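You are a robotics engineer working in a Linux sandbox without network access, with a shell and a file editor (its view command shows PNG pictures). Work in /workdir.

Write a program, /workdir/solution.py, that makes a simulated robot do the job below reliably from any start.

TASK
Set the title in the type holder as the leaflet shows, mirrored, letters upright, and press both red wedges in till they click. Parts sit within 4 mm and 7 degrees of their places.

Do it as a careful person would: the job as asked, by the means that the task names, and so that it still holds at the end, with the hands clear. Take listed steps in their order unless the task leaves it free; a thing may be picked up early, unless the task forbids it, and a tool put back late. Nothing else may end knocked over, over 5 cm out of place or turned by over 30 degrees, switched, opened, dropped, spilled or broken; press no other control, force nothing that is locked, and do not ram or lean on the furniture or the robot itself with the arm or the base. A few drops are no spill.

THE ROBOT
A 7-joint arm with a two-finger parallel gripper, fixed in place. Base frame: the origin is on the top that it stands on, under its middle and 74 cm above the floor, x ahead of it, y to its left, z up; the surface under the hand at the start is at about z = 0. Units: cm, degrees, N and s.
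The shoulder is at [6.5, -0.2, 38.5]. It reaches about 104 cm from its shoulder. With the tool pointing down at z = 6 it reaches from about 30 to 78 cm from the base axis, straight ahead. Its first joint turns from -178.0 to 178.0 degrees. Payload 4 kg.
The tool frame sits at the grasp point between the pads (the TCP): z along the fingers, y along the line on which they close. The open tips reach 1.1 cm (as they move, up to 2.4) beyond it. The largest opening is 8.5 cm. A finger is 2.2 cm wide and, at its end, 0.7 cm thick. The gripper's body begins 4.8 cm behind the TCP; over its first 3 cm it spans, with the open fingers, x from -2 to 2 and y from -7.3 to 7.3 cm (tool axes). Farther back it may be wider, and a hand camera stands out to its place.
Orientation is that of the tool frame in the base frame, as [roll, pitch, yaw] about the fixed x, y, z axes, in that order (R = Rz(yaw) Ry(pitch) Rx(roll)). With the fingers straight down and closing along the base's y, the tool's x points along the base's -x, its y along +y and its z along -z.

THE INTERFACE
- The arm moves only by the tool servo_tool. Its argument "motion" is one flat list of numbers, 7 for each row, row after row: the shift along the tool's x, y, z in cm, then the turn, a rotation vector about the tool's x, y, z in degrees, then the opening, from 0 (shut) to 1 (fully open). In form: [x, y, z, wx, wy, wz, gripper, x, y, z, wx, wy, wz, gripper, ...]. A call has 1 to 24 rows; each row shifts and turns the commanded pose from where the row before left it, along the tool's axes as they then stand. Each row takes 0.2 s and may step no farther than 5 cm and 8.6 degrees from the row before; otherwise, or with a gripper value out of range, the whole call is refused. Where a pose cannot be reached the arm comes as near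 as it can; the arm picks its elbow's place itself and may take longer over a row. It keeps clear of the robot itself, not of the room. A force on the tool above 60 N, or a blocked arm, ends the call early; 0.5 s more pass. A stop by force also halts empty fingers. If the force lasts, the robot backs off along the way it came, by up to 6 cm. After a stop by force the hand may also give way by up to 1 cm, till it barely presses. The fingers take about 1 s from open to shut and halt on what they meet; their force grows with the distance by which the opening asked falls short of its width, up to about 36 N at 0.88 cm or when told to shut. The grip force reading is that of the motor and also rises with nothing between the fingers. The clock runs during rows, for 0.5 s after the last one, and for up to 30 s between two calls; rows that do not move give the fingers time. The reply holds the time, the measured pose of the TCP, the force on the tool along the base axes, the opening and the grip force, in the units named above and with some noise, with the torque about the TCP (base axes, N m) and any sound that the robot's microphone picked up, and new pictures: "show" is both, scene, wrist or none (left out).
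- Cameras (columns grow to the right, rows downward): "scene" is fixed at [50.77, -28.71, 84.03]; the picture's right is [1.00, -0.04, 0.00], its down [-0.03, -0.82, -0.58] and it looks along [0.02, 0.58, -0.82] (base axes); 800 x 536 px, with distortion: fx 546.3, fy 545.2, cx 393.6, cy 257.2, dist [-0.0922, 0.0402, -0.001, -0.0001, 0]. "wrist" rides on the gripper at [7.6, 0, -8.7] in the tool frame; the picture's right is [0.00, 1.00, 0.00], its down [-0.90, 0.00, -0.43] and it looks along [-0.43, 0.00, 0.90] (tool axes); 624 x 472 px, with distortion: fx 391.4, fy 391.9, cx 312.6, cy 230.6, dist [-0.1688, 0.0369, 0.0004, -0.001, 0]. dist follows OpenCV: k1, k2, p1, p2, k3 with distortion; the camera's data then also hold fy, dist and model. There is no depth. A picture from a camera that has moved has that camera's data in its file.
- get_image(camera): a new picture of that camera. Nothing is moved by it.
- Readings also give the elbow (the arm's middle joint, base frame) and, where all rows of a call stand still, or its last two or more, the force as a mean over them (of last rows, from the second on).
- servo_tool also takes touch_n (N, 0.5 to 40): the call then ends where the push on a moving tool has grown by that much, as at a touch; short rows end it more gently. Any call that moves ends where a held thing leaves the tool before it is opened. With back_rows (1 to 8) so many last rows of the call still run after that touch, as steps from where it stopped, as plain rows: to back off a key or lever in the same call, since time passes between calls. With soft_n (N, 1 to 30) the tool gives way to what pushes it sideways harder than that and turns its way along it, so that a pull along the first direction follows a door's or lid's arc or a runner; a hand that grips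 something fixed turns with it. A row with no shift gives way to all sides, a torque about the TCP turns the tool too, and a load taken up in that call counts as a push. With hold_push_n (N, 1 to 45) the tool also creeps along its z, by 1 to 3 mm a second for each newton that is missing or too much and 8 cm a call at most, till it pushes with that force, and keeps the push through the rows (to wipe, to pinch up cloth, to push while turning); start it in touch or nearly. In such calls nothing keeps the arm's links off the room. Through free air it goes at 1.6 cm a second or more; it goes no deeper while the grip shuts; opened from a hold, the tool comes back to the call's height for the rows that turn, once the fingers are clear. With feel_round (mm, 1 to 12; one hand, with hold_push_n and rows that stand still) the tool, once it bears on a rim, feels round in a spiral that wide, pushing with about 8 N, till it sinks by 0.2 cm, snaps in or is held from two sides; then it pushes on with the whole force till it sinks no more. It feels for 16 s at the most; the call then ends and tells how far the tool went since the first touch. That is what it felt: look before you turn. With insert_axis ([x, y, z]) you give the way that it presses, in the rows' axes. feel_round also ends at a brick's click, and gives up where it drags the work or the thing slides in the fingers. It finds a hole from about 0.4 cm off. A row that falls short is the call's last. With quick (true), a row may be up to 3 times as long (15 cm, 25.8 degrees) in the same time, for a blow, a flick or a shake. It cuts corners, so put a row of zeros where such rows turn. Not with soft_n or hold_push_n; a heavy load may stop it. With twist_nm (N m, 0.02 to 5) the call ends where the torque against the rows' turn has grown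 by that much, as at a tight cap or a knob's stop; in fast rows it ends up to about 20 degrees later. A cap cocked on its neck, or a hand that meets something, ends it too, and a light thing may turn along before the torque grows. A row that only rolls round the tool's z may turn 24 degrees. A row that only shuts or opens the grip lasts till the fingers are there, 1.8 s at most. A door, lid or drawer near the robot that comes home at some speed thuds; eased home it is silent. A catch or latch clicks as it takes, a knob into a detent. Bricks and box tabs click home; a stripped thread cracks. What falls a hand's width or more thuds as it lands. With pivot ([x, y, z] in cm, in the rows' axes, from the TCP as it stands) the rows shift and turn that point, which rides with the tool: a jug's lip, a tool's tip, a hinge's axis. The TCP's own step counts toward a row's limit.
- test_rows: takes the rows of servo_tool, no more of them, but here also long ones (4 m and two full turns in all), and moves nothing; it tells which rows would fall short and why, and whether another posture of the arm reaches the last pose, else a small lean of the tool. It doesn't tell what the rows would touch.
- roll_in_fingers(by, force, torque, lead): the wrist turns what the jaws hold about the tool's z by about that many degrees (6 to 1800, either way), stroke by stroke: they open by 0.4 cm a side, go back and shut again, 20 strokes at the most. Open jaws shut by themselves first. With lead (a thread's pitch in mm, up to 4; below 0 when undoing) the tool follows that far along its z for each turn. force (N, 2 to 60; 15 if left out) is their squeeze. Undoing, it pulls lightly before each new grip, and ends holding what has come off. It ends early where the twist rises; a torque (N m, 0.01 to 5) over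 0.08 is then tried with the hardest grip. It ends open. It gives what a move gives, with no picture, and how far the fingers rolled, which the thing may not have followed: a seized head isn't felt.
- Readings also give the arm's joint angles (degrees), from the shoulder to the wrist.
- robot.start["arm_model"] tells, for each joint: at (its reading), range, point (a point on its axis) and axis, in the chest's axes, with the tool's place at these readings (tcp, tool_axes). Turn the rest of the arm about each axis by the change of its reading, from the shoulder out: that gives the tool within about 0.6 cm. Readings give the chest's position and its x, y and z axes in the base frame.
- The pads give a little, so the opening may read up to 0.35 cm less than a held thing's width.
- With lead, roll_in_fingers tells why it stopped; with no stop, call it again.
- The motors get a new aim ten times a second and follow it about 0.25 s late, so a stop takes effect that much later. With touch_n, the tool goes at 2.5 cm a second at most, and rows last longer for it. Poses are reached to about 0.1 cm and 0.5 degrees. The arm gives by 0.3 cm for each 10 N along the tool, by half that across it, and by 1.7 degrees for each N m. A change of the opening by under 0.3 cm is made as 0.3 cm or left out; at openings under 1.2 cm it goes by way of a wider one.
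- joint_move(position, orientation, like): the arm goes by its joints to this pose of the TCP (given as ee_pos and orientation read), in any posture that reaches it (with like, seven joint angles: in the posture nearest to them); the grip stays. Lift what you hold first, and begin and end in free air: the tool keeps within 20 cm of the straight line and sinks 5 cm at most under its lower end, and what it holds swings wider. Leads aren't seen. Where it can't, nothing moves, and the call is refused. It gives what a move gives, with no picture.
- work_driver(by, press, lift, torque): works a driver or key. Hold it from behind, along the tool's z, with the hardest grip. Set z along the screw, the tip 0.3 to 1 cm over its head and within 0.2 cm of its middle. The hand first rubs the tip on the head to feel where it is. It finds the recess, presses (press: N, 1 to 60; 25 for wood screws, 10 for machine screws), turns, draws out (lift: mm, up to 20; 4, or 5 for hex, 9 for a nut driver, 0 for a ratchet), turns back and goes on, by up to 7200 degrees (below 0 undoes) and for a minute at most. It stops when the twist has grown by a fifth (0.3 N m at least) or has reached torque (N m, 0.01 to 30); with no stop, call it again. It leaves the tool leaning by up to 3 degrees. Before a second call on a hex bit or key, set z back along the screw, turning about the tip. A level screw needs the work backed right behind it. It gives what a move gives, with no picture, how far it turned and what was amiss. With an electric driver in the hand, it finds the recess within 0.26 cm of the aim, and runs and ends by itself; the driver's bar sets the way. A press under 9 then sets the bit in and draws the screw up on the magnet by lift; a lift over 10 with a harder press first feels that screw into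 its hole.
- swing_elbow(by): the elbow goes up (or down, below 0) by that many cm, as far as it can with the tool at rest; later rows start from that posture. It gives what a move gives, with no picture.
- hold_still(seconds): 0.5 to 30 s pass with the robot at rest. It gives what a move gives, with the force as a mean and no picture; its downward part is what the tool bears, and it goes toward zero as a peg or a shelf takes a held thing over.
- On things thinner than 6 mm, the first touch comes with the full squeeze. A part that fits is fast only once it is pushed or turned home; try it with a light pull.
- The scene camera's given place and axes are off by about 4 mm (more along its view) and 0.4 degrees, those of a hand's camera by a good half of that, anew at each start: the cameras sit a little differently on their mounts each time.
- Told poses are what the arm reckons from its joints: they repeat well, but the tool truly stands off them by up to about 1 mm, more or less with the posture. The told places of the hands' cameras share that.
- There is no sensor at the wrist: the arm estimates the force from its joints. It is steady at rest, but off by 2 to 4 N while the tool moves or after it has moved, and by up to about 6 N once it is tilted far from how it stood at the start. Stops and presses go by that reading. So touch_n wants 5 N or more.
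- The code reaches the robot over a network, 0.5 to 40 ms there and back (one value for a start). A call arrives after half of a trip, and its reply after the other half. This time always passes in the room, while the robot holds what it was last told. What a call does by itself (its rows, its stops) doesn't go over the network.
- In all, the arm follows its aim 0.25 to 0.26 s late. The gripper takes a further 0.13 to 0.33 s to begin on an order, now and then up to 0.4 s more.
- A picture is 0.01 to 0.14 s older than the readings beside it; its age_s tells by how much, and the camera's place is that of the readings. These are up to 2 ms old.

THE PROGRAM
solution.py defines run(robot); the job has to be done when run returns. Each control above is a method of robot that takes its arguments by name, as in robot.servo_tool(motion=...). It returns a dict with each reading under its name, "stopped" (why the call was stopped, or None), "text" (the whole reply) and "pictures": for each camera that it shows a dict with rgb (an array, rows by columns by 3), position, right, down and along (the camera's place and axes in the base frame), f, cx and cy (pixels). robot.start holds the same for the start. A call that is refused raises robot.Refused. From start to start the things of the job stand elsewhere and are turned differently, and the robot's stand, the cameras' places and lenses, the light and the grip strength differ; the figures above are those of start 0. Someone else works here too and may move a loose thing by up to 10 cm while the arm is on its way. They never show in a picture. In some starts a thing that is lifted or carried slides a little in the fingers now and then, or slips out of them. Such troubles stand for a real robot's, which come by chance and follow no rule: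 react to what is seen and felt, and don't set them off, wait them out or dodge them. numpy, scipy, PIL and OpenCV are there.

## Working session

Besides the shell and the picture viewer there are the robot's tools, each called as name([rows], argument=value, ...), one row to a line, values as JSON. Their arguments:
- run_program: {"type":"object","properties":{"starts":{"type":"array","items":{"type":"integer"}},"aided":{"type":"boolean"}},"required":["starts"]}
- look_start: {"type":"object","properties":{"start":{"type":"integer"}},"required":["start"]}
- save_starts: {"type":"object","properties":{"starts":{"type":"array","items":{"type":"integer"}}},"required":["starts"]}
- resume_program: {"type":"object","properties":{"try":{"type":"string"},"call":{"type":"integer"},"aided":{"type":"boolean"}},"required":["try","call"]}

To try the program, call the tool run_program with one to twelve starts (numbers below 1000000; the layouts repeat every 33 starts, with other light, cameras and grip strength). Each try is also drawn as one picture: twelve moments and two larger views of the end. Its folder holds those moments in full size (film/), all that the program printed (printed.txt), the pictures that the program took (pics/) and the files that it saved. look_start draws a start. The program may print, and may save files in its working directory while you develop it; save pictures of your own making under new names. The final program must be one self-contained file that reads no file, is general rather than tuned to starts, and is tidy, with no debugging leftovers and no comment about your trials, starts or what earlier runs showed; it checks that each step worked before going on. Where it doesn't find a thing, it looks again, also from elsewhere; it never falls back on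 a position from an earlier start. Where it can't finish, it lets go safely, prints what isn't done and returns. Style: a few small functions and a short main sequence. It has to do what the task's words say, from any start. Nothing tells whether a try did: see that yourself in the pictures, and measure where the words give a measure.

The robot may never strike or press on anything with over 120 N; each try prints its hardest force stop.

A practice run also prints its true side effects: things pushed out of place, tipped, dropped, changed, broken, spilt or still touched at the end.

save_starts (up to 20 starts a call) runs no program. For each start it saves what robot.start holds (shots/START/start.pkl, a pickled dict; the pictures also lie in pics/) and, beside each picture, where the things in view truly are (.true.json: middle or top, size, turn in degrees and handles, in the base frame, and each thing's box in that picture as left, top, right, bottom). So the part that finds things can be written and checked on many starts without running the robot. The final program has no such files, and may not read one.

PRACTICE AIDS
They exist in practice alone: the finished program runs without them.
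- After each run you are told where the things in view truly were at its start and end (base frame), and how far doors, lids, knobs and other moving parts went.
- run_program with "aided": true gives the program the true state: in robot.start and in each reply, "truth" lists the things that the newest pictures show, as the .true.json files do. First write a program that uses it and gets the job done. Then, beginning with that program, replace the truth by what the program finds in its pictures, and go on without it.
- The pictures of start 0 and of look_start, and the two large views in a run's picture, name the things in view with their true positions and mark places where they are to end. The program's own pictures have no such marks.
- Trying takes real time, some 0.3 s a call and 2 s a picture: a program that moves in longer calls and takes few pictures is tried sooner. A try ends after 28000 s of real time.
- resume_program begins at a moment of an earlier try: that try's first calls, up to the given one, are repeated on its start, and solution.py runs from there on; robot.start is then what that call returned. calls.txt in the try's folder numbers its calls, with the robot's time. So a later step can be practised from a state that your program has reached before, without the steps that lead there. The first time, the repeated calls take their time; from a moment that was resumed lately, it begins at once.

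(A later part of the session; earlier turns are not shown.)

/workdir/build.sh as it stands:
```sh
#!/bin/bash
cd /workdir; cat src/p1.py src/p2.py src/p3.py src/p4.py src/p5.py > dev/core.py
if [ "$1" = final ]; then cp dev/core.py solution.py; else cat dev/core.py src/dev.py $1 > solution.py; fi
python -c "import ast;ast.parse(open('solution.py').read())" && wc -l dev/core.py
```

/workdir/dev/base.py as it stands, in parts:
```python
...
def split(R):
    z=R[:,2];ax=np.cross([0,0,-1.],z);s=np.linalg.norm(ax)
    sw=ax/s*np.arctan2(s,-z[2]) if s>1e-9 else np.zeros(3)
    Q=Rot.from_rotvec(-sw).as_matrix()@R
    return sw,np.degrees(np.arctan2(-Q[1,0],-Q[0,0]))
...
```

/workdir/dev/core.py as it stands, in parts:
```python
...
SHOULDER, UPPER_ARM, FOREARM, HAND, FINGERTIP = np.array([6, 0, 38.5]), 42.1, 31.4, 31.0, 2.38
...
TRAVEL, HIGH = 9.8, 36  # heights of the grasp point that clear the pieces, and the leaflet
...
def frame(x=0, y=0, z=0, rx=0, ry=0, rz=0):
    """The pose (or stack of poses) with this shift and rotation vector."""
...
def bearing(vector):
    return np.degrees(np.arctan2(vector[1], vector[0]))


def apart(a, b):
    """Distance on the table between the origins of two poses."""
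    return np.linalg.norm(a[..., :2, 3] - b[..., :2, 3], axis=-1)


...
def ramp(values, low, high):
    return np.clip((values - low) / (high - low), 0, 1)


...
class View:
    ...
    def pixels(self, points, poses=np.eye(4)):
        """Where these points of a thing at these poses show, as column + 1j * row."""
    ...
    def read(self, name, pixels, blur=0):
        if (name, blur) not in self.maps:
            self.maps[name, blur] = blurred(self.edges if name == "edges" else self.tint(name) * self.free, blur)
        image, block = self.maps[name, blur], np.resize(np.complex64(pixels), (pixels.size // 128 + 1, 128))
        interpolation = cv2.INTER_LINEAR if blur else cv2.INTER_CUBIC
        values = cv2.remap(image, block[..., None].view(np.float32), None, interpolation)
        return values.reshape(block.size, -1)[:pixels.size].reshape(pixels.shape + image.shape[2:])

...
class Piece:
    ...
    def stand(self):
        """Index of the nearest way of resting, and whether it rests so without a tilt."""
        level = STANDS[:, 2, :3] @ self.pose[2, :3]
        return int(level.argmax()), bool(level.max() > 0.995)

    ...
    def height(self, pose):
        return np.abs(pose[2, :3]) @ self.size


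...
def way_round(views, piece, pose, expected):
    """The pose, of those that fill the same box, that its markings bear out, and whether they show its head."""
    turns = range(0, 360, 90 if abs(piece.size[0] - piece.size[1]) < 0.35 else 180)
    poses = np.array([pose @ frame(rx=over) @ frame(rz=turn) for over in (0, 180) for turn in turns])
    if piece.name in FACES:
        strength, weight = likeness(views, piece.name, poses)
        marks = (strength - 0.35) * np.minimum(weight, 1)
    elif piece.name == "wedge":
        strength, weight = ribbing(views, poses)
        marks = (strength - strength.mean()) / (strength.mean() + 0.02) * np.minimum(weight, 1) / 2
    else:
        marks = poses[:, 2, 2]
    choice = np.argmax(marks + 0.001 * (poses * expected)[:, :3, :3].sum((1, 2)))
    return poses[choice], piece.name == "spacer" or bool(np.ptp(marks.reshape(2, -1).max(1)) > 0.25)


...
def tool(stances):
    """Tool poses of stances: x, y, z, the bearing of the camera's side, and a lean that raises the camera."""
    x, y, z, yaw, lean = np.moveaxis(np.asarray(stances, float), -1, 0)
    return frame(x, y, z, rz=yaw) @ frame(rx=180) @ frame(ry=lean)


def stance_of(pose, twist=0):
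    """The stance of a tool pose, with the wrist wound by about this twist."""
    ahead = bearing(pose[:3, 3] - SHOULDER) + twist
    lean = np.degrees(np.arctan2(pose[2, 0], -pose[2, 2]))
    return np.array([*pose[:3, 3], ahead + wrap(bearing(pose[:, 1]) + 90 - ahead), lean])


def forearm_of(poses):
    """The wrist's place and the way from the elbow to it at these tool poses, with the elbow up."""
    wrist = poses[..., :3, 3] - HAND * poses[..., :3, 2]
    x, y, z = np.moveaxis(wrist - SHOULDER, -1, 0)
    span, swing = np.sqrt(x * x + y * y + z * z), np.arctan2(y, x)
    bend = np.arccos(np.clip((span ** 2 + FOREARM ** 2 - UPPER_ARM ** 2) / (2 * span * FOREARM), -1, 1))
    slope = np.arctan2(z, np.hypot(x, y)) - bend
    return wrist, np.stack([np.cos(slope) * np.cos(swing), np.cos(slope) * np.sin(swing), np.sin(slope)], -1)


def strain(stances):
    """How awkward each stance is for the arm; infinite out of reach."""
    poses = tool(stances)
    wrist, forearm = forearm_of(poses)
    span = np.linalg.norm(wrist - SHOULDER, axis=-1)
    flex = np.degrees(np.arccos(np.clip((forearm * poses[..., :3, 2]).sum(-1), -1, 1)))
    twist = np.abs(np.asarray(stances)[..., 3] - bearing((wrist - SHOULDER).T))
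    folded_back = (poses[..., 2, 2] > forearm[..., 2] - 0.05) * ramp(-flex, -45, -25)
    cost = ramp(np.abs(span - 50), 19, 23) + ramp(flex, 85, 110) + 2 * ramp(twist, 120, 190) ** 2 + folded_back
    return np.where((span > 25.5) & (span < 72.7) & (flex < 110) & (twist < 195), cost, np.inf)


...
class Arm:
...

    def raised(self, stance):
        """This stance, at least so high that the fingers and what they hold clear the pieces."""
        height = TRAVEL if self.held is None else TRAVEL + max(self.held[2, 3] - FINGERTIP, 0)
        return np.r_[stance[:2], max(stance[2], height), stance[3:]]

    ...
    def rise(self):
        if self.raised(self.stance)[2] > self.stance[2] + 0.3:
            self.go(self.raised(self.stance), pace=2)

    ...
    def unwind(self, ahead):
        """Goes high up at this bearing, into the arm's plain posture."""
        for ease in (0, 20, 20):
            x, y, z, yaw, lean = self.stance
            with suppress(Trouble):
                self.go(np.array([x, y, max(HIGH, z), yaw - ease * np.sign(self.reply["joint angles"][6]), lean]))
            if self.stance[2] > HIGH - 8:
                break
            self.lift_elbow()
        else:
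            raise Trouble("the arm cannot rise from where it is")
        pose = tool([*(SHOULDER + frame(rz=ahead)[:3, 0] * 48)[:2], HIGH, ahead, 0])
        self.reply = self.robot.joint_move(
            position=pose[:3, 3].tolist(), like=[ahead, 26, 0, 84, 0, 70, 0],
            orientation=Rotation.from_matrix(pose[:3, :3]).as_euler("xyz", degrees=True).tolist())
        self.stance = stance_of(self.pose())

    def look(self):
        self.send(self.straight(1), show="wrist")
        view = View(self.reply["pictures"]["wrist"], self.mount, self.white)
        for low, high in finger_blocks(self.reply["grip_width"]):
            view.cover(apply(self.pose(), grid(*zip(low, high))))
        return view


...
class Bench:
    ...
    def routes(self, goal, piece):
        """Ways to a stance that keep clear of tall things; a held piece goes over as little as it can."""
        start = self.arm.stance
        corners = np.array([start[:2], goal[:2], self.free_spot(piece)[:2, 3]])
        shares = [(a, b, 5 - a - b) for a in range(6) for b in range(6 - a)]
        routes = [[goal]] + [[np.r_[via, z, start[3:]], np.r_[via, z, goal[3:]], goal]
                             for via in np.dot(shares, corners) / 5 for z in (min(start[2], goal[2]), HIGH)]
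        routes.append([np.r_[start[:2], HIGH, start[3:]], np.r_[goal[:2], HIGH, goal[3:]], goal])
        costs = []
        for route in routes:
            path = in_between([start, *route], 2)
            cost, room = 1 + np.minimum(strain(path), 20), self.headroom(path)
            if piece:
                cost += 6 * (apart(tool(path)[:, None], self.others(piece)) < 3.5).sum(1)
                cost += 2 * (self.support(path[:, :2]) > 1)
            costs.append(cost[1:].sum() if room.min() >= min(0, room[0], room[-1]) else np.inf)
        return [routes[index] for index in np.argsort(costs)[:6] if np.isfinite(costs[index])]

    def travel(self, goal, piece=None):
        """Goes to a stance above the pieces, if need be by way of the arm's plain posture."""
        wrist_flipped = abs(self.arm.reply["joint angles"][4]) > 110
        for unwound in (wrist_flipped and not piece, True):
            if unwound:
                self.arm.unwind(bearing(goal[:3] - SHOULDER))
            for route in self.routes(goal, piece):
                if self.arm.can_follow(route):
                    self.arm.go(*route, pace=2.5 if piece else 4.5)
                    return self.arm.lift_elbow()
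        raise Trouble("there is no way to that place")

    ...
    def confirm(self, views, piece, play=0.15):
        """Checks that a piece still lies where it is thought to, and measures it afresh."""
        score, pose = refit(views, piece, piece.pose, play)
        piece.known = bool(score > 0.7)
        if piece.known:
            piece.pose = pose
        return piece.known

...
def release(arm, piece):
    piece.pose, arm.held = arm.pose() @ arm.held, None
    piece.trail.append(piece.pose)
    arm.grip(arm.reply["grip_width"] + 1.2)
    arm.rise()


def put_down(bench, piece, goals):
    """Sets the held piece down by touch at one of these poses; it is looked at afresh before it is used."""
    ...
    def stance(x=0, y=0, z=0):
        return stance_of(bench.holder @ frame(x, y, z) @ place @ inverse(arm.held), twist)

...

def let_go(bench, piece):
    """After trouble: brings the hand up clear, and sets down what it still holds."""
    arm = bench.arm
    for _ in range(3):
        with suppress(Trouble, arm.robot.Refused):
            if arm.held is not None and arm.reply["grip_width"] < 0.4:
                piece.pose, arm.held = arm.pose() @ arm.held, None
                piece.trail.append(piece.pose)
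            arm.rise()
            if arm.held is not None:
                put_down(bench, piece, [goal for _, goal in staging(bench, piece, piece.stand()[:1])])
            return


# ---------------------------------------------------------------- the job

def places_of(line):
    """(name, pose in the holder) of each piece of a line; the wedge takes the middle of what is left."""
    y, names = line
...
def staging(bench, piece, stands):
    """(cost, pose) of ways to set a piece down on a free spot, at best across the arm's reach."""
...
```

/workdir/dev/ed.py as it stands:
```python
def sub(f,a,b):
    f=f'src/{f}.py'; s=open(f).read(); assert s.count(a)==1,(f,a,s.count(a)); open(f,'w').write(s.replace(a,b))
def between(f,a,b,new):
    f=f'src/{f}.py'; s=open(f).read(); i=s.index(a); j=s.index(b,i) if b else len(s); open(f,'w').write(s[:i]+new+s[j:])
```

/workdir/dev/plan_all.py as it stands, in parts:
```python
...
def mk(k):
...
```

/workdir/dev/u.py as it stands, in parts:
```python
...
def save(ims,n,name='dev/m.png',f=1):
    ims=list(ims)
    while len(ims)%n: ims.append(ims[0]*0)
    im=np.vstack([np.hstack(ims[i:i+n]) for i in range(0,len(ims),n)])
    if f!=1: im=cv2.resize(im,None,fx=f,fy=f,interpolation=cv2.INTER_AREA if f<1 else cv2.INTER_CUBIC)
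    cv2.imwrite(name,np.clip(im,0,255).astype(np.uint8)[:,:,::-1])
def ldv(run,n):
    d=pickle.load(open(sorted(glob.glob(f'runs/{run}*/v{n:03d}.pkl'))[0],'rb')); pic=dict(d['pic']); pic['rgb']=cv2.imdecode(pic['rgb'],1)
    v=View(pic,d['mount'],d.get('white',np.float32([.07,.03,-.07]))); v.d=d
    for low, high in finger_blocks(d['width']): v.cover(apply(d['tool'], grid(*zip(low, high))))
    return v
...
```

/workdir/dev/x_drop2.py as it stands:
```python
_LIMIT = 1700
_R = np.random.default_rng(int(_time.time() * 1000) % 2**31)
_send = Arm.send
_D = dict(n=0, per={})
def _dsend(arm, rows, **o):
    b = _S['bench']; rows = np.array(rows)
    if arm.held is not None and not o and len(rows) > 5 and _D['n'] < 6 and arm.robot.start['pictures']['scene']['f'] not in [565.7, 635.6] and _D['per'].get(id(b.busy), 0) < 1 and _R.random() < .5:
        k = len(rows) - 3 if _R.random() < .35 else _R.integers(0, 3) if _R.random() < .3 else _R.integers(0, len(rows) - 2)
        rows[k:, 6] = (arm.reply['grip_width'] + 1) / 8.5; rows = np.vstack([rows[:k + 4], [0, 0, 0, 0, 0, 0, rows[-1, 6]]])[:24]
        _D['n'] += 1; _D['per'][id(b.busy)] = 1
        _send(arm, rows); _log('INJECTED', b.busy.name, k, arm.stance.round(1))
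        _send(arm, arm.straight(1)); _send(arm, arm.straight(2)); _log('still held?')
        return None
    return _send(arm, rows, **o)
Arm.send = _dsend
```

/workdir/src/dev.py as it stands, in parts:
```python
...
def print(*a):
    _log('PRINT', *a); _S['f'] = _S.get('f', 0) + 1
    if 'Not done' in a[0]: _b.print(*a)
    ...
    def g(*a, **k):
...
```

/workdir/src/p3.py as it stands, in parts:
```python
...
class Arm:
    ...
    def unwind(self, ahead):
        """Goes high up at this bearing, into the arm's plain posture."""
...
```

```bash
cd /workdir && cat > /tmp/e.py <<'E'
exec(open('dev/ed.py').read())
sub('p2','''    choice = np.argmax(marks + 0.001 * (poses * expected)[:, :3, :3].sum((1, 2)))
''','''    habit = 0.001 if piece.name == "S" else 0.02  # an S differs only slightly from itself turned round
    choice = np.argmax(marks + habit * (poses * expected)[:, :3, :3].sum((1, 2)))
''')
sub('p3','''def forearm_of(poses):''','''def plain_stance(ahead):
    """The easiest stance at this bearing, high above everything."""
    return np.array([*(SHOULDER + frame(rz=ahead)[:3, 0] * 48)[:2], HIGH, ahead, 0])


def forearm_of(poses):''')
sub('p3','''    cost = ramp(np.abs(span - 50), 19, 23) + ramp(flex, 85, 110) + 2 * ramp(twist, 120, 190) ** 2 + folded_back
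''','''    overhead = ramp(-np.linalg.norm((wrist - SHOULDER)[..., :2], axis=-1), -26, -12)
    cost = ramp(np.abs(span - 50), 19, 23) + ramp(flex, 85, 110) + 2 * ramp(twist, 120, 190) ** 2
    cost += folded_back + 3 * overhead
''')
between('p3','''        pose = tool([*(SHOULDER + frame(rz=ahead)''','    def look(self)','''        here = bearing(self.stance[:3] - SHOULDER)
        for heading in np.linspace(here, ahead, int(abs(ahead - here) / 70) + 2):
            pose = tool(plain_stance(heading))
            self.reply = self.robot.joint_move(
                position=pose[:3, 3].tolist(), like=[float(heading), 26, 0, 84, 0, 70, 0],
                orientation=Rotation.from_matrix(pose[:3, :3]).as_euler("xyz", degrees=True).tolist())
            self.stance = stance_of(self.pose())

''')
sub('p3','''    def raised(self, stance):''','''    def flipped(self):
        """Whether the shoulder or the wrist has gone over into its awkward posture."""
        joints = self.reply["joint angles"]
        return abs(joints[2]) > 90 or abs(joints[4]) > 110

    def raised(self, stance):''')
sub('p4','''        wrist_flipped = abs(self.arm.reply["joint angles"][4]) > 110
        for unwound in (wrist_flipped and not piece, True):''','''        for unwound in (self.arm.flipped() and not piece, True):''')
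sub('p4','''        routes = [[goal]] + [[np.r_[via, z, start[3:]], np.r_[via, z, goal[3:]], goal]
                             for via in np.dot(shares, corners) / 5 for z in (min(start[2], goal[2]), HIGH)]
''','''        halfway = plain_stance((bearing(start[:3] - SHOULDER) + bearing(goal[:3] - SHOULDER)) / 2)
        vias = [*np.dot(shares, corners) / 5, halfway[:2]]
        routes = [[goal]] + [[np.r_[via, z, start[3:]], np.r_[via, z, goal[3:]], goal]
                             for via in vias for z in (min(start[2], goal[2]), HIGH)]
''')
sub('p4','piece.known = bool(score > 0.7)','piece.known = bool(score > 0.7 and apart(pose, piece.pose) < 0.7)')
between('p5','def let_go','\n\n# ---','''def let_go(bench, piece):
    """After trouble: lifts the hand clear, and sets what it holds on a free spot, back, or right where it is."""
    arm = bench.arm
    for resort in (0, 0, 1, 2, 2):
        with suppress(Trouble, arm.robot.Refused):
            if arm.held is not None and arm.reply["grip_width"] < 0.4:
                piece.pose, arm.held = arm.pose() @ arm.held, None
                piece.trail.append(piece.pose)
            arm.rise()
            if arm.held is not None:
                free = [goal for _, goal in staging(bench, piece, piece.stand()[:1])]
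                below = arm.pose() @ arm.held
                below[2, 3] = piece.height(below) / 2
                put_down(bench, piece, (free, [piece.pose], [below])[resort])
            return
    if arm.held is not None:
        release(arm, piece)
''')
E
python /tmp/e.py; ./build.sh; python -m pyflakes dev/core.py 2>/dev/null; cat dev/plan_all.py; grep -E "pick|insert|unwind|put_down" runs/028_start64/log.txt | sed -E 's/ +/ /g; s/known=True off\[[^]]*\]//' | cut -c1-80 | head -36 | tail -22
```

```text
1266 dev/core.py
exec(open('dev/core.py').read()); exec(open('dev/u.py').read())
NM={'two':'2','zero':'0','six':'6'}
def mk(k):
    fn=f'dev/cache_{k}.pkl'
    import os
    if not os.path.exists(fn):
        s=pickle.load(open(f'shots/{k}/start.pkl','rb'));v=View(s['pictures']['scene'])
        T=find_trays([v],frame(*SHOULDER),95)[:2]; h=find_holder([v],sum(t[0] for t in T)/len(T),18)[1]; l=find_leaflet([v],h,T)[1]
        pickle.dump((T,h,l),open(fn,'wb'))
    T,h,l=pickle.load(open(fn,'rb'))
    th=json.load(open(f'shots/{k}/pics/000_scene.true.json'))['things']
    b=Bench(FakeRobot()); H=th[0]; b.holder=frame(*H['centre'],rz=H['yaw']); off=b.holder[:3,3]-h[:3,3]
    b.leaflet=frame(*off)@l; b.trays=[(frame(*off)@p,np.array(sz)) for p,sz in T]
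    for t in th[1:]:
        w=t['name'].split(); n='spacer' if 'spacer' in w else 'wedge' if 'wedge' in w else NM.get(w[1],w[1].upper())
        p=next(p for p in b.pieces if p.name==n and not p.known); p.known=True
        p.pose=frame(*t['centre'],rz=t['yaw'])@(frame(ry=-90) if t['tilt']>45 else np.eye(4))
    return b
if __name__=='__main__':
  for k in range(int(sys.argv[1]),int(sys.argv[2])):
    b=mk(k); out=[]; t0=time.time()
    for line in LINES:
        for name,place in places_of(line):
            L=[p for p in b.pieces if p.name==name and p.known and not p.locked]
            if not L: continue
            p=min(L,key=lambda p:not p.upright())
            if not p.upright():
                g0=plan_grasp(b,p,staging(b,p,[0])); g=plan_grasp(b,p,staging(b,p,[p.stand()[0]]))
                f=lambda g:'NONE' if g is None else '%.0f>%.0f'%(stance_of(p.pose@g.hand)[4],stance_of(g.goal@inverse(g.held))[4])
                out.append('[lying r%.0f up:%s flat:%s'%(apart(p.pose,frame(6)),f(g0),f(g)))
                if g is not None:
                    p.pose=g.goal; g0=plan_grasp(b,p,staging(b,p,[0])); out.append(f(g0)); p.pose=g.goal@frame(rx=180);g0=plan_grasp(b,p,staging(b,p,[0])); out.append(f(g0)+']')
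                if g0 is None: continue
                p.pose=g0.goal
            goals=[(turn / 360, b.holder @ place @ frame(rz=turn)) for turn in ((0,) if p.name in FACES else (0, 180))]
            g=plan_grasp(b,p,goals,axes=(1,))
            if g is None: out.append(name+':NONE r%.0f'%apart(p.pose,frame(6)))
            else:
                a,e=stance_of(p.pose@g.hand),stance_of(g.goal@inverse(g.held))
                if abs(a[4])>15 or (g.opening-g.widths[1]<1) or g.held[2,3]>2.9: out.append('%s:%.0f%s'%(name,a[4],'n'*int((g.opening-g.widths[1]<1))+'h'*int(g.held[2,3]>2.9)))
            p.pose=b.holder@place; p.locked=True
    print(k,'r%.0f'%apart(b.holder,frame(6)),*out,'%.0fs'%(time.time()-t0),flush=True)
[ 310 v34] insert S  J[ 10 40 -12 127 32 15 11] 39s
[ 330 v35] pick wedge w1.41 J[-24 46 0 123 10 41 4] 37s
[ 349 v35] put_down wedge (15.48 44.79 0.95 y78 up[-0.01, 1.0, -0.0]) 49s
[ 377 v39] pick wedge w1.41 J[ 92 53 -10 98 47 52 32] 25s
[ 393 v39] put_down wedge (15.39 44.87 1.75 y33 up) 33s
[ 422 v43] pick wedge w1.79 J[ 73 46 -8 105 11 30 -56] 21s
[ 441 v45] insert wedge  J[ 34 40 18 125 -36 20 -104] 41s
[ 480 v49] pick spacer w1.79 J[ 4 44 -2 135 78 32 1] 30s
[ 495 v51] insert spacer  J[ 20 49 -18 122 38 47 -8] 39s
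[ 518 v52] pick 2 w1.79 J[ 56 66 37 137 23 16 -148] 44s
[ 534 v54] insert 2  J[ 56 62 25 102 -1 64 -151] 48s
[ 548 v55] pick 0 w1.79 J[ 68 63 31 138 8 24 -146] 30s
[ 563 v57] insert 0  J[ 58 64 28 99 -4 67 -149] 44s
[ 592 v58] pick 2 w1.79 J[125 -41 156 130 55 19 70] 50s
[ 613 v60] insert 2  J[ 32 37 14 139 -63 9 104] 55s
[ 637 v61] pick 6 w1.79 J[ 2 39 24 135 -63 17 -28] 45s
[ 652 v63] insert 6  J[ 41 39 24 138 -70 16 -71] 40s
[ 671 v64] pick spacer w1.79 J[ 96 -49 157 121 -3 35 -38] 35s
[ 698 v66] insert spacer  J[174 -85 102 110 70 100 -41] 68s
[ 715 v67] pick wedge w1.79 J[114 -54 151 110 40 59 -11] 30s
[ 782 v77] pick RAISED it is no longer where it was
[ 793 v77] unwind 75 18s
```

```bash
cd /workdir && cat > /tmp/e.py <<'E'
exec(open('dev/ed.py').read())
sub('p2','    habit = 0.001','    trust = 0.001'); sub('p2','marks + habit *','marks + trust *')
sub('p4','''        for unwound in (self.arm.flipped() and not piece, True):
            if unwound:
                self.arm.unwind(bearing(goal[:3] - SHOULDER))
''','''        ahead = bearing(goal[:3] - SHOULDER)
        if self.arm.flipped() and not piece:
            with suppress(Trouble, self.arm.robot.Refused):
                self.arm.unwind(ahead)
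        for unwound in (False, True):
            if unwound:
                self.arm.unwind(ahead)
''')
E
python /tmp/e.py; sed -i 's/^_LIMIT = 1700/_LIMIT = 2000/' dev/x_drop2.py; ./build.sh dev/x_drop2.py; python dev/plan_all.py 28 32; python - <<'E'
exec(open('dev/plan_all.py').read().split("if __name__")[0])
b=mk(31); b.arm.stance=np.array([23,-11,9.8,83,60.]); p=b.pieces[7]
for r in b.routes(np.array([17,43,9.8,-12,-30.]),p): print(np.round(r).tolist())
E
```

```text
1270 dev/core.py
28 r51 T:20 spacer:-20 wedge:60 28s
29 r49 M:-20 I:-20 N:-30 U:-30 T:-30 E:-30 S:-30 [lying r84 up:-30>60 flat:30>30 -30>60 -30>60] [lying r80 up:NONE flat:20>20 -30>60 60>-30] 22s
30 r47 T:-30 S:-30 [lying r83 up:-30>60 flat:30>30 -30>60 -30>60] 17s
31 r29 wedge:-30 spacer:-30 2:50 0:50 2:50 spacer:-30 [lying r29 up:NONE flat:0>0 -30>60 -30>60] 36s
[[23.0, -11.0, 36.0, 83.0, 60.0], [23.0, -11.0, 36.0, -12.0, -30.0], [17.0, 43.0, 10.0, -12.0, -30.0]]
[[23.0, -11.0, 36.0, 83.0, 60.0], [17.0, 43.0, 36.0, -12.0, -30.0], [17.0, 43.0, 10.0, -12.0, -30.0]]
[[22.0, -0.0, 36.0, 83.0, 60.0], [22.0, -0.0, 36.0, -12.0, -30.0], [17.0, 43.0, 10.0, -12.0, -30.0]]
[[22.0, -0.0, 36.0, 83.0, 60.0], [22.0, -0.0, 36.0, -12.0, -30.0], [17.0, 43.0, 10.0, -12.0, -30.0]]
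[[51.0, 17.0, 36.0, 83.0, 60.0], [51.0, 17.0, 36.0, -12.0, -30.0], [17.0, 43.0, 10.0, -12.0, -30.0]]
[[23.0, -11.0, 10.0, 83.0, 60.0], [23.0, -11.0, 10.0, -12.0, -30.0], [17.0, 43.0, 10.0, -12.0, -30.0]]
```

run_program(starts=[130,163,262,295,127,160,296,228], aided=true)

```text
start 130: the program ran to its end; ended at 1618 s after 949 calls; force stops 0; side effects: none; picture: runs/029_start130/film.png
truly, at the start (base frame, cm): type holder middle [33.4, 8.6, 1.2], turned -118.0 degrees; letter m type middle [40.0, 24.0, 1.9], turned -97.0 degrees; letter i type middle [33.9, 24.9, 1.9], turned -94.0 degrees; letter n type middle [28.6, 31.0, 1.9], turned -97.0 degrees; letter u type middle [34.7, 30.1, 1.9], turned -96.0 degrees; letter t type middle [41.6, 34.2, 1.9], turned -94.0 degrees; letter e type middle [29.4, 36.2, 1.9], turned -103.0 degrees; letter s type middle [40.8, 29.1, 1.9], turned -103.0 degrees; spacer block middle [34.0, -13.4, 1.8], turned -96.0 degrees; figure two type middle [33.2, -18.5, 1.9], turned -94.0 degrees; figure zero type middle [22.6, -6.3, 1.9], turned -96.0 degrees; figure two type middle [27.9, -12.4, 1.9], turned -97.0 degrees; figure six type middle [34.9, -8.2, 1.9], turned -105.0 degrees; spacer block middle [27.1, -17.5, 1.8], turned -105.0 degrees; locking wedge middle [21.8, -11.4, 2.2], turned -99.0 degrees; locking wedge middle [21.7, -24.3, 0.7], turned -19.0 degrees
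truly, at the end (base frame, cm): type holder middle [33.4, 8.6, 1.2], turned -118.0 degrees; spacer block middle [29.0, 5.3, 2.7], turned -118.0 degrees; figure zero type middle [30.6, 8.3, 2.8], turned -117.0 degrees; figure two type middle [30.0, 7.1, 2.8], turned -117.0 degrees; figure six type middle [31.3, 4.6, 3.9], turned -118.0 degrees; spacer block middle [27.1, -17.5, 1.8], turned -105.0 degrees; locking wedge middle [21.7, -24.3, 0.7], turned -19.0 degrees; letter r type middle [35.5, 35.2, 1.9], turned -105.0 degrees; letter type tray middle [34.7, 30.1, 0.7], turned -99.0 degrees
Not done, as the spacer is nowhere to be seen: spacer 2 0 2 6 spacer wedge; checking the spare types

start 163: the program ran to its end; ended at 767 s after 404 calls; force stops 0; side effects: none; picture: runs/029_start163/film.png
truly, at the start (base frame, cm): type holder middle [33.4, 8.6, 1.2], turned -118.0 degrees; letter m type middle [40.0, 24.0, 1.9], turned -97.0 degrees; letter i type middle [33.9, 24.9, 1.9], turned -94.0 degrees; letter n type middle [28.6, 31.0, 1.9], turned -97.0 degrees; letter u type middle [34.7, 30.1, 1.9], turned -96.0 degrees; letter t type middle [41.6, 34.2, 1.9], turned -94.0 degrees; letter e type middle [29.4, 36.2, 1.9], turned -103.0 degrees; letter s type middle [40.8, 29.1, 1.9], turned -103.0 degrees; spacer block middle [34.0, -13.4, 1.8], turned -96.0 degrees; figure two type middle [33.2, -18.5, 1.9], turned -94.0 degrees; figure zero type middle [22.6, -6.3, 1.9], turned -96.0 degrees; figure two type middle [27.9, -12.4, 1.9], turned -97.0 degrees; figure six type middle [34.9, -8.2, 1.9], turned -105.0 degrees; spacer block middle [27.1, -17.5, 1.8], turned -105.0 degrees; locking wedge middle [21.8, -11.4,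 2.2], turned -99.0 degrees; locking wedge middle [21.7, -24.3, 0.7], turned -19.0 degrees
truly, at the end (base frame, cm): type holder middle [33.4, 8.6, 1.2], turned -118.0 degrees; letter m type middle [33.3, 2.6, 2.8], turned -118.0 degrees; letter i type middle [34.1, 4.0, 2.8], turned -117.0 degrees; letter n type middle [34.7, 5.4, 2.8], turned -118.0 degrees; letter u type middle [36.8, 8.6, 3.1], turned -118.0 degrees; letter t type middle [41.6, 34.2, 1.9], turned -94.0 degrees; letter e type middle [29.4, 36.2, 1.9], turned -103.0 degrees; letter s type middle [40.8, 29.1, 1.9], turned -103.0 degrees; spacer block middle [34.0, -13.4, 1.8], turned -96.0 degrees; figure two type middle [33.2, -18.5, 1.9], turned -94.0 degrees; figure zero type middle [22.6, -6.3, 1.9], turned -96.0 degrees; figure two type middle [27.9, -12.4, 1.9], turned -97.0 degrees; figure six type middle [34.9, -8.2, 1.9], turned -105.0 degrees; spacer block middle [27.1, -17.5, 1.8], turned -105.0 degrees; locking wedge middle [21.8, -11.4, 2.2], turned -99.0 degrees; locking wedge middle [21.7, -24.3, 0.7], turned -19.0 degrees
olution.py", line 1344, in _watch
    if arm.reply['clock'] > _LIMIT or _S.get('f', 0) > 14: raise _Abort()
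                                                           ^^^^^^^^^^^^^^
<run_path>._Abort

start 262: the program ran to its end; ended at 746 s after 389 calls; force stops 0; side effects: none; picture: runs/029_start262/film.png
truly, at the start (base frame, cm): type holder middle [33.4, 8.6, 1.2], turned -118.0 degrees; letter m type middle [40.0, 24.0, 1.9], turned -97.0 degrees; letter i type middle [33.9, 24.9, 1.9], turned -94.0 degrees; letter n type middle [28.6, 31.0, 1.9], turned -97.0 degrees; letter u type middle [34.7, 30.1, 1.9], turned -96.0 degrees; letter t type middle [41.6, 34.2, 1.9], turned -94.0 degrees; letter e type middle [29.4, 36.2, 1.9], turned -103.0 degrees; letter s type middle [40.8, 29.1, 1.9], turned -103.0 degrees; spacer block middle [34.0, -13.4, 1.8], turned -96.0 degrees; figure two type middle [33.2, -18.5, 1.9], turned -94.0 degrees; figure zero type middle [22.6, -6.3, 1.9], turned -96.0 degrees; figure two type middle [27.9, -12.4, 1.9], turned -97.0 degrees; figure six type middle [34.9, -8.2, 1.9], turned -105.0 degrees; spacer block middle [27.1, -17.5, 1.8], turned -105.0 degrees; locking wedge middle [21.8, -11.4, 2.2], turned -99.0 degrees; locking wedge middle [21.7, -24.3, 0.7], turned -19.0 degrees
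truly, at the end (base frame, cm): type holder middle [33.4, 8.6, 1.2], turned -118.0 degrees; letter m type middle [45.6, 16.7, 0.9], turned 100.0 degrees; letter i type middle [33.9, 24.9, 1.9], turned -94.0 degrees; letter n type middle [28.6, 31.0, 1.9], turned -97.0 degrees; letter u type middle [34.7, 30.1, 1.9], turned -96.0 degrees; letter t type middle [41.6, 34.2, 1.9], turned -94.0 degrees; letter e type middle [29.4, 36.2, 1.9], turned -103.0 degrees; letter s type middle [40.8, 29.1, 1.9], turned -103.0 degrees; spacer block middle [34.0, -13.4, 1.8], turned -96.0 degrees; figure two type middle [33.2, -18.5, 1.9], turned -94.0 degrees; figure zero type middle [22.6, -6.3, 1.9], turned -96.0 degrees; figure two type middle [27.9, -12.4, 1.9], turned -97.0 degrees; figure six type middle [34.9, -8.2, 1.9], turned -105.0 degrees; spacer block middle [27.1, -17.5, 1.8], turned -105.0 degrees; locking wedge middle [21.8, -11.4, 2.2], turned -99.0 degrees; locking wedge middle [21.7, -24.3, 0.7], turned -19.0 degrees
Not done, as the M is nowhere to be seen: M I N U T E S wedge; spacer 2 0 2 6 spacer wedge; checking the spare types

start 295: the program ran to its end; ended at 1462 s after 841 calls; force stops 0; side effects: none; picture: runs/029_start295/film.png
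truly, at the start (base frame, cm): type holder middle [33.4, 8.6, 1.2], turned -118.0 degrees; letter m type middle [40.0, 24.0, 1.9], turned -97.0 degrees; letter i type middle [33.9, 24.9, 1.9], turned -94.0 degrees; letter n type middle [28.6, 31.0, 1.9], turned -97.0 degrees; letter u type middle [34.7, 30.1, 1.9], turned -96.0 degrees; letter t type middle [41.6, 34.2, 1.9], turned -94.0 degrees; letter e type middle [29.4, 36.2, 1.9], turned -103.0 degrees; letter s type middle [40.8, 29.1, 1.9], turned -103.0 degrees; spacer block middle [34.0, -13.4, 1.8], turned -96.0 degrees; figure two type middle [33.2, -18.5, 1.9], turned -94.0 degrees; figure zero type middle [22.6, -6.3, 1.9], turned -96.0 degrees; figure two type middle [27.9, -12.4, 1.9], turned -97.0 degrees; figure six type middle [34.9, -8.2, 1.9], turned -105.0 degrees; spacer block middle [27.1, -17.5, 1.8], turned -105.0 degrees; locking wedge middle [21.8, -11.4, 2.2], turned -99.0 degrees; locking wedge middle [21.7, -24.3, 0.7], turned -19.0 degrees
truly, at the end (base frame, cm): type holder middle [33.4, 8.6, 1.2], turned -117.0 degrees; letter m type middle [33.3, 2.6, 2.8], turned -117.0 degrees; letter i type middle [34.0, 4.1, 2.8], turned -117.0 degrees; letter n type middle [34.7, 5.3, 2.8], turned -117.0 degrees; letter u type middle [35.5, 6.9, 2.8], turned -118.0 degrees; letter t type middle [36.3, 8.4, 2.8], turned -118.0 degrees; letter e type middle [37.0, 9.8, 2.8], turned -118.0 degrees; letter s type middle [37.7, 11.0, 2.8], turned -117.0 degrees; spacer block middle [29.0, 5.2, 2.7], turned -118.0 degrees; figure two type middle [30.0, 7.1, 2.8], turned -118.0 degrees; figure zero type middle [30.6, 8.3, 2.8], turned -118.0 degrees; figure two type middle [31.2, 9.4, 2.8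], turned -118.0 degrees; figure six type middle [31.9, 10.7, 2.8], turned -118.0 degrees; spacer block middle [32.9, 12.6, 2.7], turned 63.0 degrees; locking wedge middle [34.0, 14.7, 3.1], turned -118.0 degrees; locking wedge middle [38.4, 12.4, 3.1], turned -117.0 degrees

start 127: the program ran to its end; ended at 1518 s after 866 calls; force stops 0; side effects: none; picture: runs/029_start127/film.png
truly, at the start (base frame, cm): type holder middle [26.7, 46.3, 1.2], turned 15.0 degrees; letter m type middle [33.9, 63.3, 1.9], turned -91.0 degrees; letter i type middle [27.7, 63.5, 1.9], turned -88.0 degrees; letter n type middle [21.8, 69.0, 1.9], turned -91.0 degrees; letter u type middle [28.0, 68.7, 1.9], turned -90.0 degrees; letter t type middle [34.4, 73.7, 1.9], turned -88.0 degrees; letter e type middle [22.0, 74.2, 1.9], turned -97.0 degrees; letter s type middle [34.2, 68.5, 1.9], turned -97.0 degrees; spacer block middle [32.3, 25.5, 1.8], turned -90.0 degrees; figure two type middle [32.0, 20.3, 1.9], turned -88.0 degrees; figure zero type middle [20.1, 31.3, 1.9], turned -90.0 degrees; figure two type middle [26.1, 25.8, 1.9], turned -91.0 degrees; figure six type middle [32.5, 30.7, 1.9], turned -99.0 degrees; spacer block middle [25.8, 20.6, 1.8], turned -99.0 degrees; locking wedge middle [19.9, 26.1, 2.2], turned -93.0 degrees; locking wedge middle [19.6, 20.9, 2.2], turned -93.0 degrees
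truly, at the end (base frame, cm): type holder middle [26.7, 46.3, 1.2], turned 15.0 degrees; letter m type middle [31.2, 50.2, 2.8], turned 15.0 degrees; letter i type middle [29.6, 49.8, 2.8], turned 15.0 degrees; letter n type middle [28.2, 49.5, 2.8], turned 15.0 degrees; letter u type middle [26.5, 49.0, 2.8], turned 15.0 degrees; letter t type middle [24.9, 48.6, 2.8], turned 15.0 degrees; letter e type middle [23.4, 48.2, 2.8], turned 15.0 degrees; letter s type middle [22.1, 47.8, 2.8], turned 15.0 degrees; spacer block middle [32.1, 45.3, 2.7], turned 15.0 degrees; figure two type middle [27.6, 44.1, 2.8], turned 15.0 degrees; figure zero type middle [28.8, 44.4, 2.8], turned 15.0 degrees; figure two type middle [30.1, 44.8, 2.8], turned 15.0 degrees; figure six type middle [26.2, 43.7, 2.8], turned 15.0 degrees; spacer block middle [24.0, 43.2, 2.7], turned -165.0 degrees; locking wedge middle [20.5, 47.4, 3.1], turned -165.0 degrees; locking wedge middle [21.8, 42.6, 3.1], turned 15.0 degrees

start 160: the program ran to its end; ended at 1389 s after 830 calls; force stops 0; side effects: none; picture: runs/029_start160/film.png
truly, at the start (base frame, cm): type holder middle [26.7, 46.3, 1.2], turned 15.0 degrees; letter m type middle [33.9, 63.3, 1.9], turned -91.0 degrees; letter i type middle [27.7, 63.5, 1.9], turned -88.0 degrees; letter n type middle [21.8, 69.0, 1.9], turned -91.0 degrees; letter u type middle [28.0, 68.7, 1.9], turned -90.0 degrees; letter t type middle [34.4, 73.7, 1.9], turned -88.0 degrees; letter e type middle [22.0, 74.2, 1.9], turned -97.0 degrees; letter s type middle [34.2, 68.5, 1.9], turned -97.0 degrees; spacer block middle [32.3, 25.5, 1.8], turned -90.0 degrees; figure two type middle [32.0, 20.3, 1.9], turned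 -88.0 degrees; figure zero type middle [20.1, 31.3, 1.9], turned -90.0 degrees; figure two type middle [26.1, 25.8, 1.9], turned -91.0 degrees; figure six type middle [32.5, 30.7, 1.9], turned -99.0 degrees; spacer block middle [25.8, 20.6, 1.8], turned -99.0 degrees; locking wedge middle [19.9, 26.1, 2.2], turned -93.0 degrees; locking wedge middle [19.6, 20.9, 2.2], turned -93.0 degrees
truly, at the end (base frame, cm): type holder middle [26.7, 46.3, 1.2], turned 15.0 degrees; letter m type middle [31.2, 50.3, 2.8], turned 15.0 degrees; letter i type middle [29.6, 49.9, 2.8], turned 15.0 degrees; letter n type middle [28.2, 49.5, 2.8], turned 15.0 degrees; letter u type middle [26.5, 49.0, 2.8], turned 15.0 degrees; letter t type middle [24.9, 48.6, 2.8], turned 15.0 degrees; letter e type middle [23.4, 48.2, 2.8], turned 15.0 degrees; letter s type middle [22.0, 47.8, 2.8], turned 15.0 degrees; spacer block middle [32.1, 45.3, 2.7], turned 15.0 degrees; figure two type middle [27.5, 44.2, 2.8], turned 15.0 degrees; figure zero type middle [28.8, 44.5, 2.8], turned 15.0 degrees; figure two type middle [30.1, 44.8, 2.8], turned 15.0 degrees; figure six type middle [26.2, 43.8, 2.8], turned 13.0 degrees; spacer block middle [24.0, 43.1, 2.7], turned -165.0 degrees; locking wedge middle [20.5, 47.4, 3.1], turned 14.0 degrees; locking wedge middle [21.8, 42.6, 3.1], turned 15.0 degrees

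start 296: the program ran to its end; ended at 1149 s after 712 calls; force stops 0; side effects: none; picture: runs/029_start296/film.png
truly, at the start (base frame, cm): type holder middle [43.3, 29.6, 1.2], turned -23.0 degrees; letter m type middle [27.5, 18.2, 1.9], turned 55.0 degrees; letter i type middle [32.4, 14.4, 1.9], turned 58.0 degrees; letter n type middle [34.2, 6.5, 1.9], turned 55.0 degrees; letter u type middle [29.3, 10.3, 1.9], turned 56.0 degrees; letter t type middle [21.2, 9.9, 1.9], turned 58.0 degrees; letter e type middle [31.1, 2.4, 1.9], turned 49.0 degrees; letter s type middle [24.4, 14.1, 1.9], turned 49.0 degrees; spacer block middle [50.4, 48.2, 1.8], turned 56.0 degrees; figure two type middle [53.6, 52.4, 1.9], turned 58.0 degrees; figure zero type middle [57.1, 36.6, 1.9], turned 56.0 degrees; figure two type middle [55.4, 44.5, 1.9], turned 55.0 degrees; figure six type middle [47.3, 44.1, 1.9], turned 47.0 degrees; spacer block middle [58.5, 48.6, 1.8], turned 47.0 degrees; locking wedge middle [70.6, 46.9, 0.7], turned -14.0 degrees; locking wedge middle [68.7, 51.4, 0.7], turned -120.0 degrees
truly, at the end (base frame, cm): type holder middle [43.3, 29.6, 1.2], turned -23.0 degrees; letter m type middle [49.3, 30.1, 2.8], turned -23.0 degrees; letter i type middle [47.8, 30.6, 2.8], turned -23.0 degrees; letter n type middle [46.5, 31.2, 2.8], turned -23.0 degrees; letter u type middle [44.8, 31.9, 2.8], turned -23.0 degrees; letter t type middle [43.3, 32.5, 2.8], turned -23.0 degrees; letter e type middle [41.9, 33.2, 2.8], turned -23.0 degrees; letter s type middle [40.6, 33.7, 2.8], turned -23.0 degrees; spacer block middle [47.0, 25.6, 2.7], turned -23.0 degrees; figure two type middle [42.6, 27.4, 2.8], turned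 -23.0 degrees; figure zero type middle [43.9, 26.9, 2.8], turned -23.0 degrees; figure two type middle [45.1, 26.4, 2.8], turned -23.0 degrees; figure six type middle [41.3, 27.9, 2.8], turned -23.0 degrees; spacer block middle [39.3, 28.8, 2.7], turned -23.0 degrees; locking wedge middle [39.1, 34.3, 3.1], turned -23.0 degrees; locking wedge middle [37.1, 29.7, 3.1], turned 158.0 degrees

start 228: the program ran to its end; ended at 1076 s after 674 calls; force stops 0; side effects: none; picture: runs/029_start228/film.png
truly, at the start (base frame, cm): type holder middle [48.5, -19.4, 1.2], turned 97.0 degrees; letter m type middle [31.6, -12.6, 1.9], turned 5.0 degrees; letter i type middle [32.0, -18.8, 1.9], turned 8.0 degrees; letter n type middle [27.1, -25.2, 1.9], turned 5.0 degrees; letter u type middle [26.8, -19.0, 1.9], turned 6.0 degrees; letter t type middle [21.3, -13.1, 1.9], turned 8.0 degrees; letter e type middle [21.9, -25.5, 1.9], turned -1.0 degrees; letter s type middle [26.5, -12.8, 1.9], turned -1.0 degrees; spacer block middle [69.4, -10.6, 1.8], turned 6.0 degrees; figure two type middle [74.6, -10.4, 1.9], turned 8.0 degrees; figure zero type middle [64.8, -23.3, 1.9], turned 6.0 degrees; figure two type middle [69.7, -16.8, 1.9], turned 5.0 degrees; figure six type middle [64.2, -10.9, 1.9], turned -3.0 degrees; spacer block middle [74.9, -16.6, 1.8], turned -3.0 degrees; locking wedge middle [85.4, -24.8, 0.7], turned -53.0 degrees; locking wedge middle [75.2, -22.8, 2.2], turned 3.0 degrees
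truly, at the end (base frame, cm): type holder middle [48.5, -19.4, 1.2], turned 97.0 degrees; letter m type middle [45.2, -14.4, 2.8], turned 97.0 degrees; letter i type middle [45.4, -16.0, 2.8], turned -83.0 degrees; letter n type middle [45.6, -17.4, 2.8], turned -83.0 degrees; letter u type middle [45.8, -19.2, 2.8], turned 97.0 degrees; letter t type middle [46.0, -20.8, 2.8], turned 97.0 degrees; letter e type middle [46.2, -22.4, 2.8], turned 97.0 degrees; letter s type middle [46.4, -23.9, 2.8], turned 97.0 degrees; spacer block middle [50.2, -14.1, 2.7], turned 97.0 degrees; figure two type middle [50.8, -18.8, 2.8], turned 97.0 degrees; figure zero type middle [50.6, -17.5, 2.8], turned 97.0 degrees; figure two type middle [50.4, -16.2, 2.8], turned 97.0 degrees; figure six type middle [50.9, -20.2, 2.8], turned 97.0 degrees; spacer block middle [51.2, -22.4, 2.7], turned 97.0 degrees; locking wedge middle [51.5, -24.7, 3.1], turned 97.0 degrees; locking wedge middle [46.5, -25.4, 3.1], turned 97.0 degrees
```

```bash
cd /workdir; cat > dev/g.sh <<'E'
#!/bin/bash
# g.sh run t0 t1
awk -v a=$2 -v b=$3 '{t=$0; sub(/^\[ */,"",t); t=t+0; if(t>=a&&t<=b)print}' runs/$1/log.txt | grep -v "can_follow\|RAISED\|refit confirm [^ ]* \(0.[89]\|1\.\)" | sed -E 's/ +/ /g; s/lost: \[[^]]*\]//; s/-?0\.0([],])/0\1/g' | awk '{k=$3" "$4" "$5" "$6; if(k!=p)print; p=k}' | cut -c1-140
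E
chmod +x dev/g.sh; dev/g.sh 029_start262 100 260 | head -14; echo; dev/g.sh 029_start163 330 560 | head -30
```

```text
[ 120 v14] pick M w1.79 J[ 31 47 -14 104 26 41 20] 36s
[ 122 v14] INJECTED M 2 [35.8 10.4 10. 68.8 -9.8]
[ 123 v14] PRINT M: it slipped out of the fingers
[ 135 v17] nobox M 0.35 (41.71 13.34 3.50 y151 up[-1.0, 0, 0]) TRUE d[ 0.89 3.66 -2.6 ] y99 t90
[ 135 v17] survey [35.67 9.93] r8  27s
[ 150 v20] note M (42.78 17.04 0.90 y-82 up[0, -1.0, 0]) headed=False fit 1.25 TRUE d[-0.18 -0.04 -0. ] y99 t90 
[ 150 v20] survey [35.67 9.93] r14  28s
[ 150 v20] plan_grasp M w2.8+1.4 held[-0. 0. 2.28] [ 43. 18. 3. 98. -20.] -> [ 16. 44. 3. 78. -20.] 4s
[ 165 v21] go touch 0.80 above F[-1.6, 1.9, 2.2] 6s
[ 165 v21] PRINT M: the fingers met something
[ 179 v24] nobox M -inf (45.67 16.70 0.90 y99 up[0, 1.0, 0]) TRUE d[-0.07 0. 0. ] y100 t90
[ 179 v24] survey [42.78 17.04] r8  23s
[ 194 v27] nobox M -inf (45.72 16.72 0.90 y99 up[0, 1.0, 0]) TRUE d[-0.12 -0.02 -0. ] y100 t90
[ 194 v27] survey [42.78 17.04] r14  27s

[ 335 v35] note N (35.78 5.39 3.30 y-102 up[0, -1.0, 0]) headed=True fit 1.09 TRUE d[0.02 0.01 0. ] y-102 t90 
[ 335 v35] survey [34.87 5.69] r8  25s
[ 335 v35] plan_grasp N None 
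[ 335 v35] plan_grasp N w2.8+1.4 held[-0.5 0. 1.88] [36. 6. 5. 78. 0.] -> [16. 44. 3. 77. 0.] 
[ 354 v36] pick N w2.81 J[ 8 38 -4 133 14 9 53] 29s
[ 367 v36] put_down N (15.53 43.04 0.93 y-102 up[0, -1.0, 0]) 26s
[ 381 v39] note N (15.50 43.06 0.90 y-102 up[0, -1.0, 0]) headed=True fit 1.42 TRUE d[ 0. -0.06 -0. ] y-102 t90 
[ 381 v39] survey [15.53 43.04] r8  25s
[ 381 v39] plan_grasp N w1.8+1.4 held[-0.5 0. 2.58] [ 17. 43. 3. -12. -30.] -> [ 14. 44. 3. -13. 60.] 
[ 395 v40] pick N w1.84 J[ 64 52 12 102 -49 52 -29] 22s
[ 410 v40] put_down N (15.57 43.06 1.36 y-103 up) 32s
[ 425 v43] note N (15.53 43.09 1.40 y-102 up) headed=True fit 1.21 TRUE d[-0.03 0.01 0. ] y-103 t0 
[ 425 v43] survey [15.57 43.06] r8  23s
[ 425 v43] plan_grasp N w1.8+1.4 held[-0.5 -0. 2.38] [16. 44. 4. 78. 0.] -> [35. 6. 5. 62. 0.] 
[ 440 v44] pick N w1.80 J[ 68 46 -14 106 20 31 -18] 25s
[ 456 v46] insert N known=True off[-0.07 -0.02 0. ] J[ 4 38 -9 135 38 9 13] 37s
[ 456 v46] plan_grasp U w1.8+1.4 held[-0.5 -0. 2.38] [35. 31. 4. 83. -0.] -> [36. 7. 5. 62. 0.] 
[ 468 v47] pick U w1.80 J[ 32 46 -22 111 33 30 7] 20s
[ 472 v47] INJECTED U 8 [36.1 7.7 9.7 62.2 0.3]
[ 473 v47] PRINT U: it slipped out of the fingers
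[ 484 v50] note U (36.72 8.61 2.80 y57 up[0, 0, -1.0]) headed=False fit 0.76 TRUE d[ 0.08 -0.01 0.3 ] y-118 t63 
[ 484 v50] survey [35.83 7.21] r8  25s
[ 484 v50] plan_grasp U w1.8+1.4 held[-0.8 0. 3.28] [ 38. 11. 5. 57. -30.] -> [ 13. 44. 3. -13. 60.] 
[ 496 v51] refit confirm U 0.57 d[-0.1 -0.25] -16.2 TRUE d[ 0.34 -0.06 0.3 ] y-118 t63 
[ 496 v51] PRINT U: it is no longer where it was
[ 509 v54] refit confirm M 0.76 d[-0. 0.] 1.0 TRUE d[ 0.02 -0.02 -0. ] y-118 t0 
[ 509 v54] note U (36.70 8.78 2.80 y54 up[0, 0, -1.0]) headed=True fit 0.80 TRUE d[ 0.1 -0.18 0.3 ] y-118 t63 
[ 509 v54] survey [36.72 8.61] r8  26s
[ 509 v54] plan_grasp U None 
[ 509 v54] plan_grasp U w1.8+1.4 held[-0.8 -0. 3.28] [ 38. 11. 5. 54. -30.] -> [ 13. 44. 3. -13. 60.] 
```

```bash
cd /workdir && grep -n "INJECTED\|PRINT" runs/029_start130/log.txt | cut -c1-80 | tail -8; python dev/an.py 029_start295 | cut -c1-150;python dev/an.py 029_start127 | cut -c1-150;python dev/an.py 029_start160 | cut -c1-150
```

```text
130:[ 580 v64] PRINT S: it slipped out of the fingers
147:[ 708 v75] INJECTED wedge 11 [  26.3   20.9    9.9 -110.9   60.1]
153:[ 709 v75] PRINT wedge: it slipped out of the fingers
203:[1009 v102] INJECTED 2 1 [30.6 -7.7 16.  87.4 -0.2]
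209:[1011 v102] PRINT 2: it slipped out of the fingers
221:[1088 v109] INJECTED 6 4 [  32.2   11.5    9.9 -117.3    0. ]
227:[1089 v109] PRINT 6: it slipped out of the fingers
346:[1616 v196] PRINT Not done, as the spacer is nowhere to be seen: spacer 2 0 
== 029_start295
  293 v31 PRINT U: it slipped out of the fingers 
  704 v86 note wedge (15.60 5.71 1.70 y61 up) headed=False fit 0.67 TRUE d[-0.7 0.39 -0.8 ] y62 t90  
  715 v87 refit confirm wedge 0.98 d[0.03 0.04] 0.1 TRUE d[-0.68 0.34 -0.8 ] y62 t90  
  1462 v154 END real 3065s [] unwinds 4 lowest elbow 29.51 inj6
== 029_start127
  238 v24 PRINT N: the fingers did not close on it 
  300 v28 PRINT N: it slipped out of the fingers 
  315 v31 note N (12.29 37.98 0.90 y77 up[-1.0, 0.0, 0.0]) headed=False fit 1.47 TRUE d[ 0.01 0.22 -0. ] y76 t90  
  451 v43 PRINT U: it slipped out of the fingers 
  565 v55 refit confirm U 1.44 d[ 0. -0.01] -0.0 TRUE d[-0.11 0.26 0.05] y107 t90  
  709 v69 PRINT E: the fingers did not close on it 
  918 v91 PRINT S: it slipped out of the fingers 
  1400 v139 PRINT wedge: the arm fell short of its aim 
  1518 v154 END real 2893s [] unwinds 2 lowest elbow 35.99 inj6
== 029_start160
  222 v24 PRINT N: it slipped out of the fingers 
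  1110 v110 PRINT 6: it slipped out of the fingers 
  1264 v124 PRINT wedge: it found no way there; nothing moved 
  1389 v139 END real 2673s [] unwinds 1 lowest elbow 41.6 inj6
```

```bash
cd /workdir && dev/g.sh 029_start130 1088 1125 | head -12; echo; dev/g.sh 029_start160 1240 1300 | head; grep "can_follow" runs/029_start160/log.txt | tail -1 | sed -E 's/.* from/from/'; cat > dev/v.py <<'E'
exec(open('dev/core.py').read());exec(open('dev/u.py').read())
ims=[]
for a in sys.argv[1:]:
    run,n,*c=a.split(','); v=ldv(run,int(n)); im=v.picture['rgb'].copy()
    if c:
        p=v.pixels(np.array([[float(x) for x in c]]))[0]; im=cv2.resize(cv2.getRectSubPix(im,(208,157),(p.real,p.imag)),(416,314),interpolation=cv2.INTER_CUBIC)
    else: im=cv2.resize(im,(416,314),interpolation=cv2.INTER_AREA)
    ims.append(im)
save(ims,3)
E
python dev/v.py 029_start262,21 029_start262,22 029_start130,111,31.3,4.6,3.9 029_start163,48,36.8,8.6,3.1 029_start163,49,36.8,8.6,3.1 029_start163,50,36.8,8.6,3.1
```

```text
[1088 v109] INJECTED 6 4 [ 32.2 11.5 9.9 -117.3 0. ]
[1089 v109] PRINT 6: it slipped out of the fingers
[1100 v112] refit confirm 2 0.79 d[ 0.11 -0.02] 1.4 TRUE d[ 0.04 -0.05 -0. ] y-117 t0 
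[1100 v112] refit confirm spacer 0.69 d[-0. -0.11] -0.1 TRUE d[ 0.01 -0.03 0.05] y-118 t0 
[1100 v112] note 6 (31.24 4.47 3.97 y-114 up[0.07, 0.8, 0.6]) headed=False fit 1.26 TRUE d[ 0.06 0.13 -0.07] y-118 t52 
[1100 v112] nobox spacer 0.33 (28.99 5.32 2.65 y63 up) TRUE d[ 0.01 -0.02 0.05] y-118 t0
[1100 v112] survey [31.89 10.94] r8  20s
[1113 v115] nobox spacer 0.29 (28.99 5.34 2.65 y63 up) TRUE d[ 0.01 -0.04 0.05] y-118 t0
[1113 v115] survey [29.13 5.3 ] r8  21s

[1261 v124] pick wedge w1.80 J[ 95 74 38 88 -14 85 -145] 40s
[1264 v124] PRINT wedge: it found no way there; nothing moved
[1279 v124] put_down wedge (6.64 45.67 1.74 y-1 up) 21s
[1295 v127] note wedge (6.68 45.69 1.70 y-0 up) headed=False fit 1.50 TRUE d[0.02 0.01 0. ] y0 t0 
[1295 v127] survey [ 6.64 45.67] r8  27s
[1295 v127] plan_grasp wedge w1.8+1.4 held[0.8 0. 2.08] [ 6. 46. 4. -0. 0.] -> [21. 42. 5. 15. -0.] 
from [ 20.  23.  11. -93.  60.] J[95.1, 73.6, 38.3, 88.2, -14.3, 85.3, -144.7] 
```

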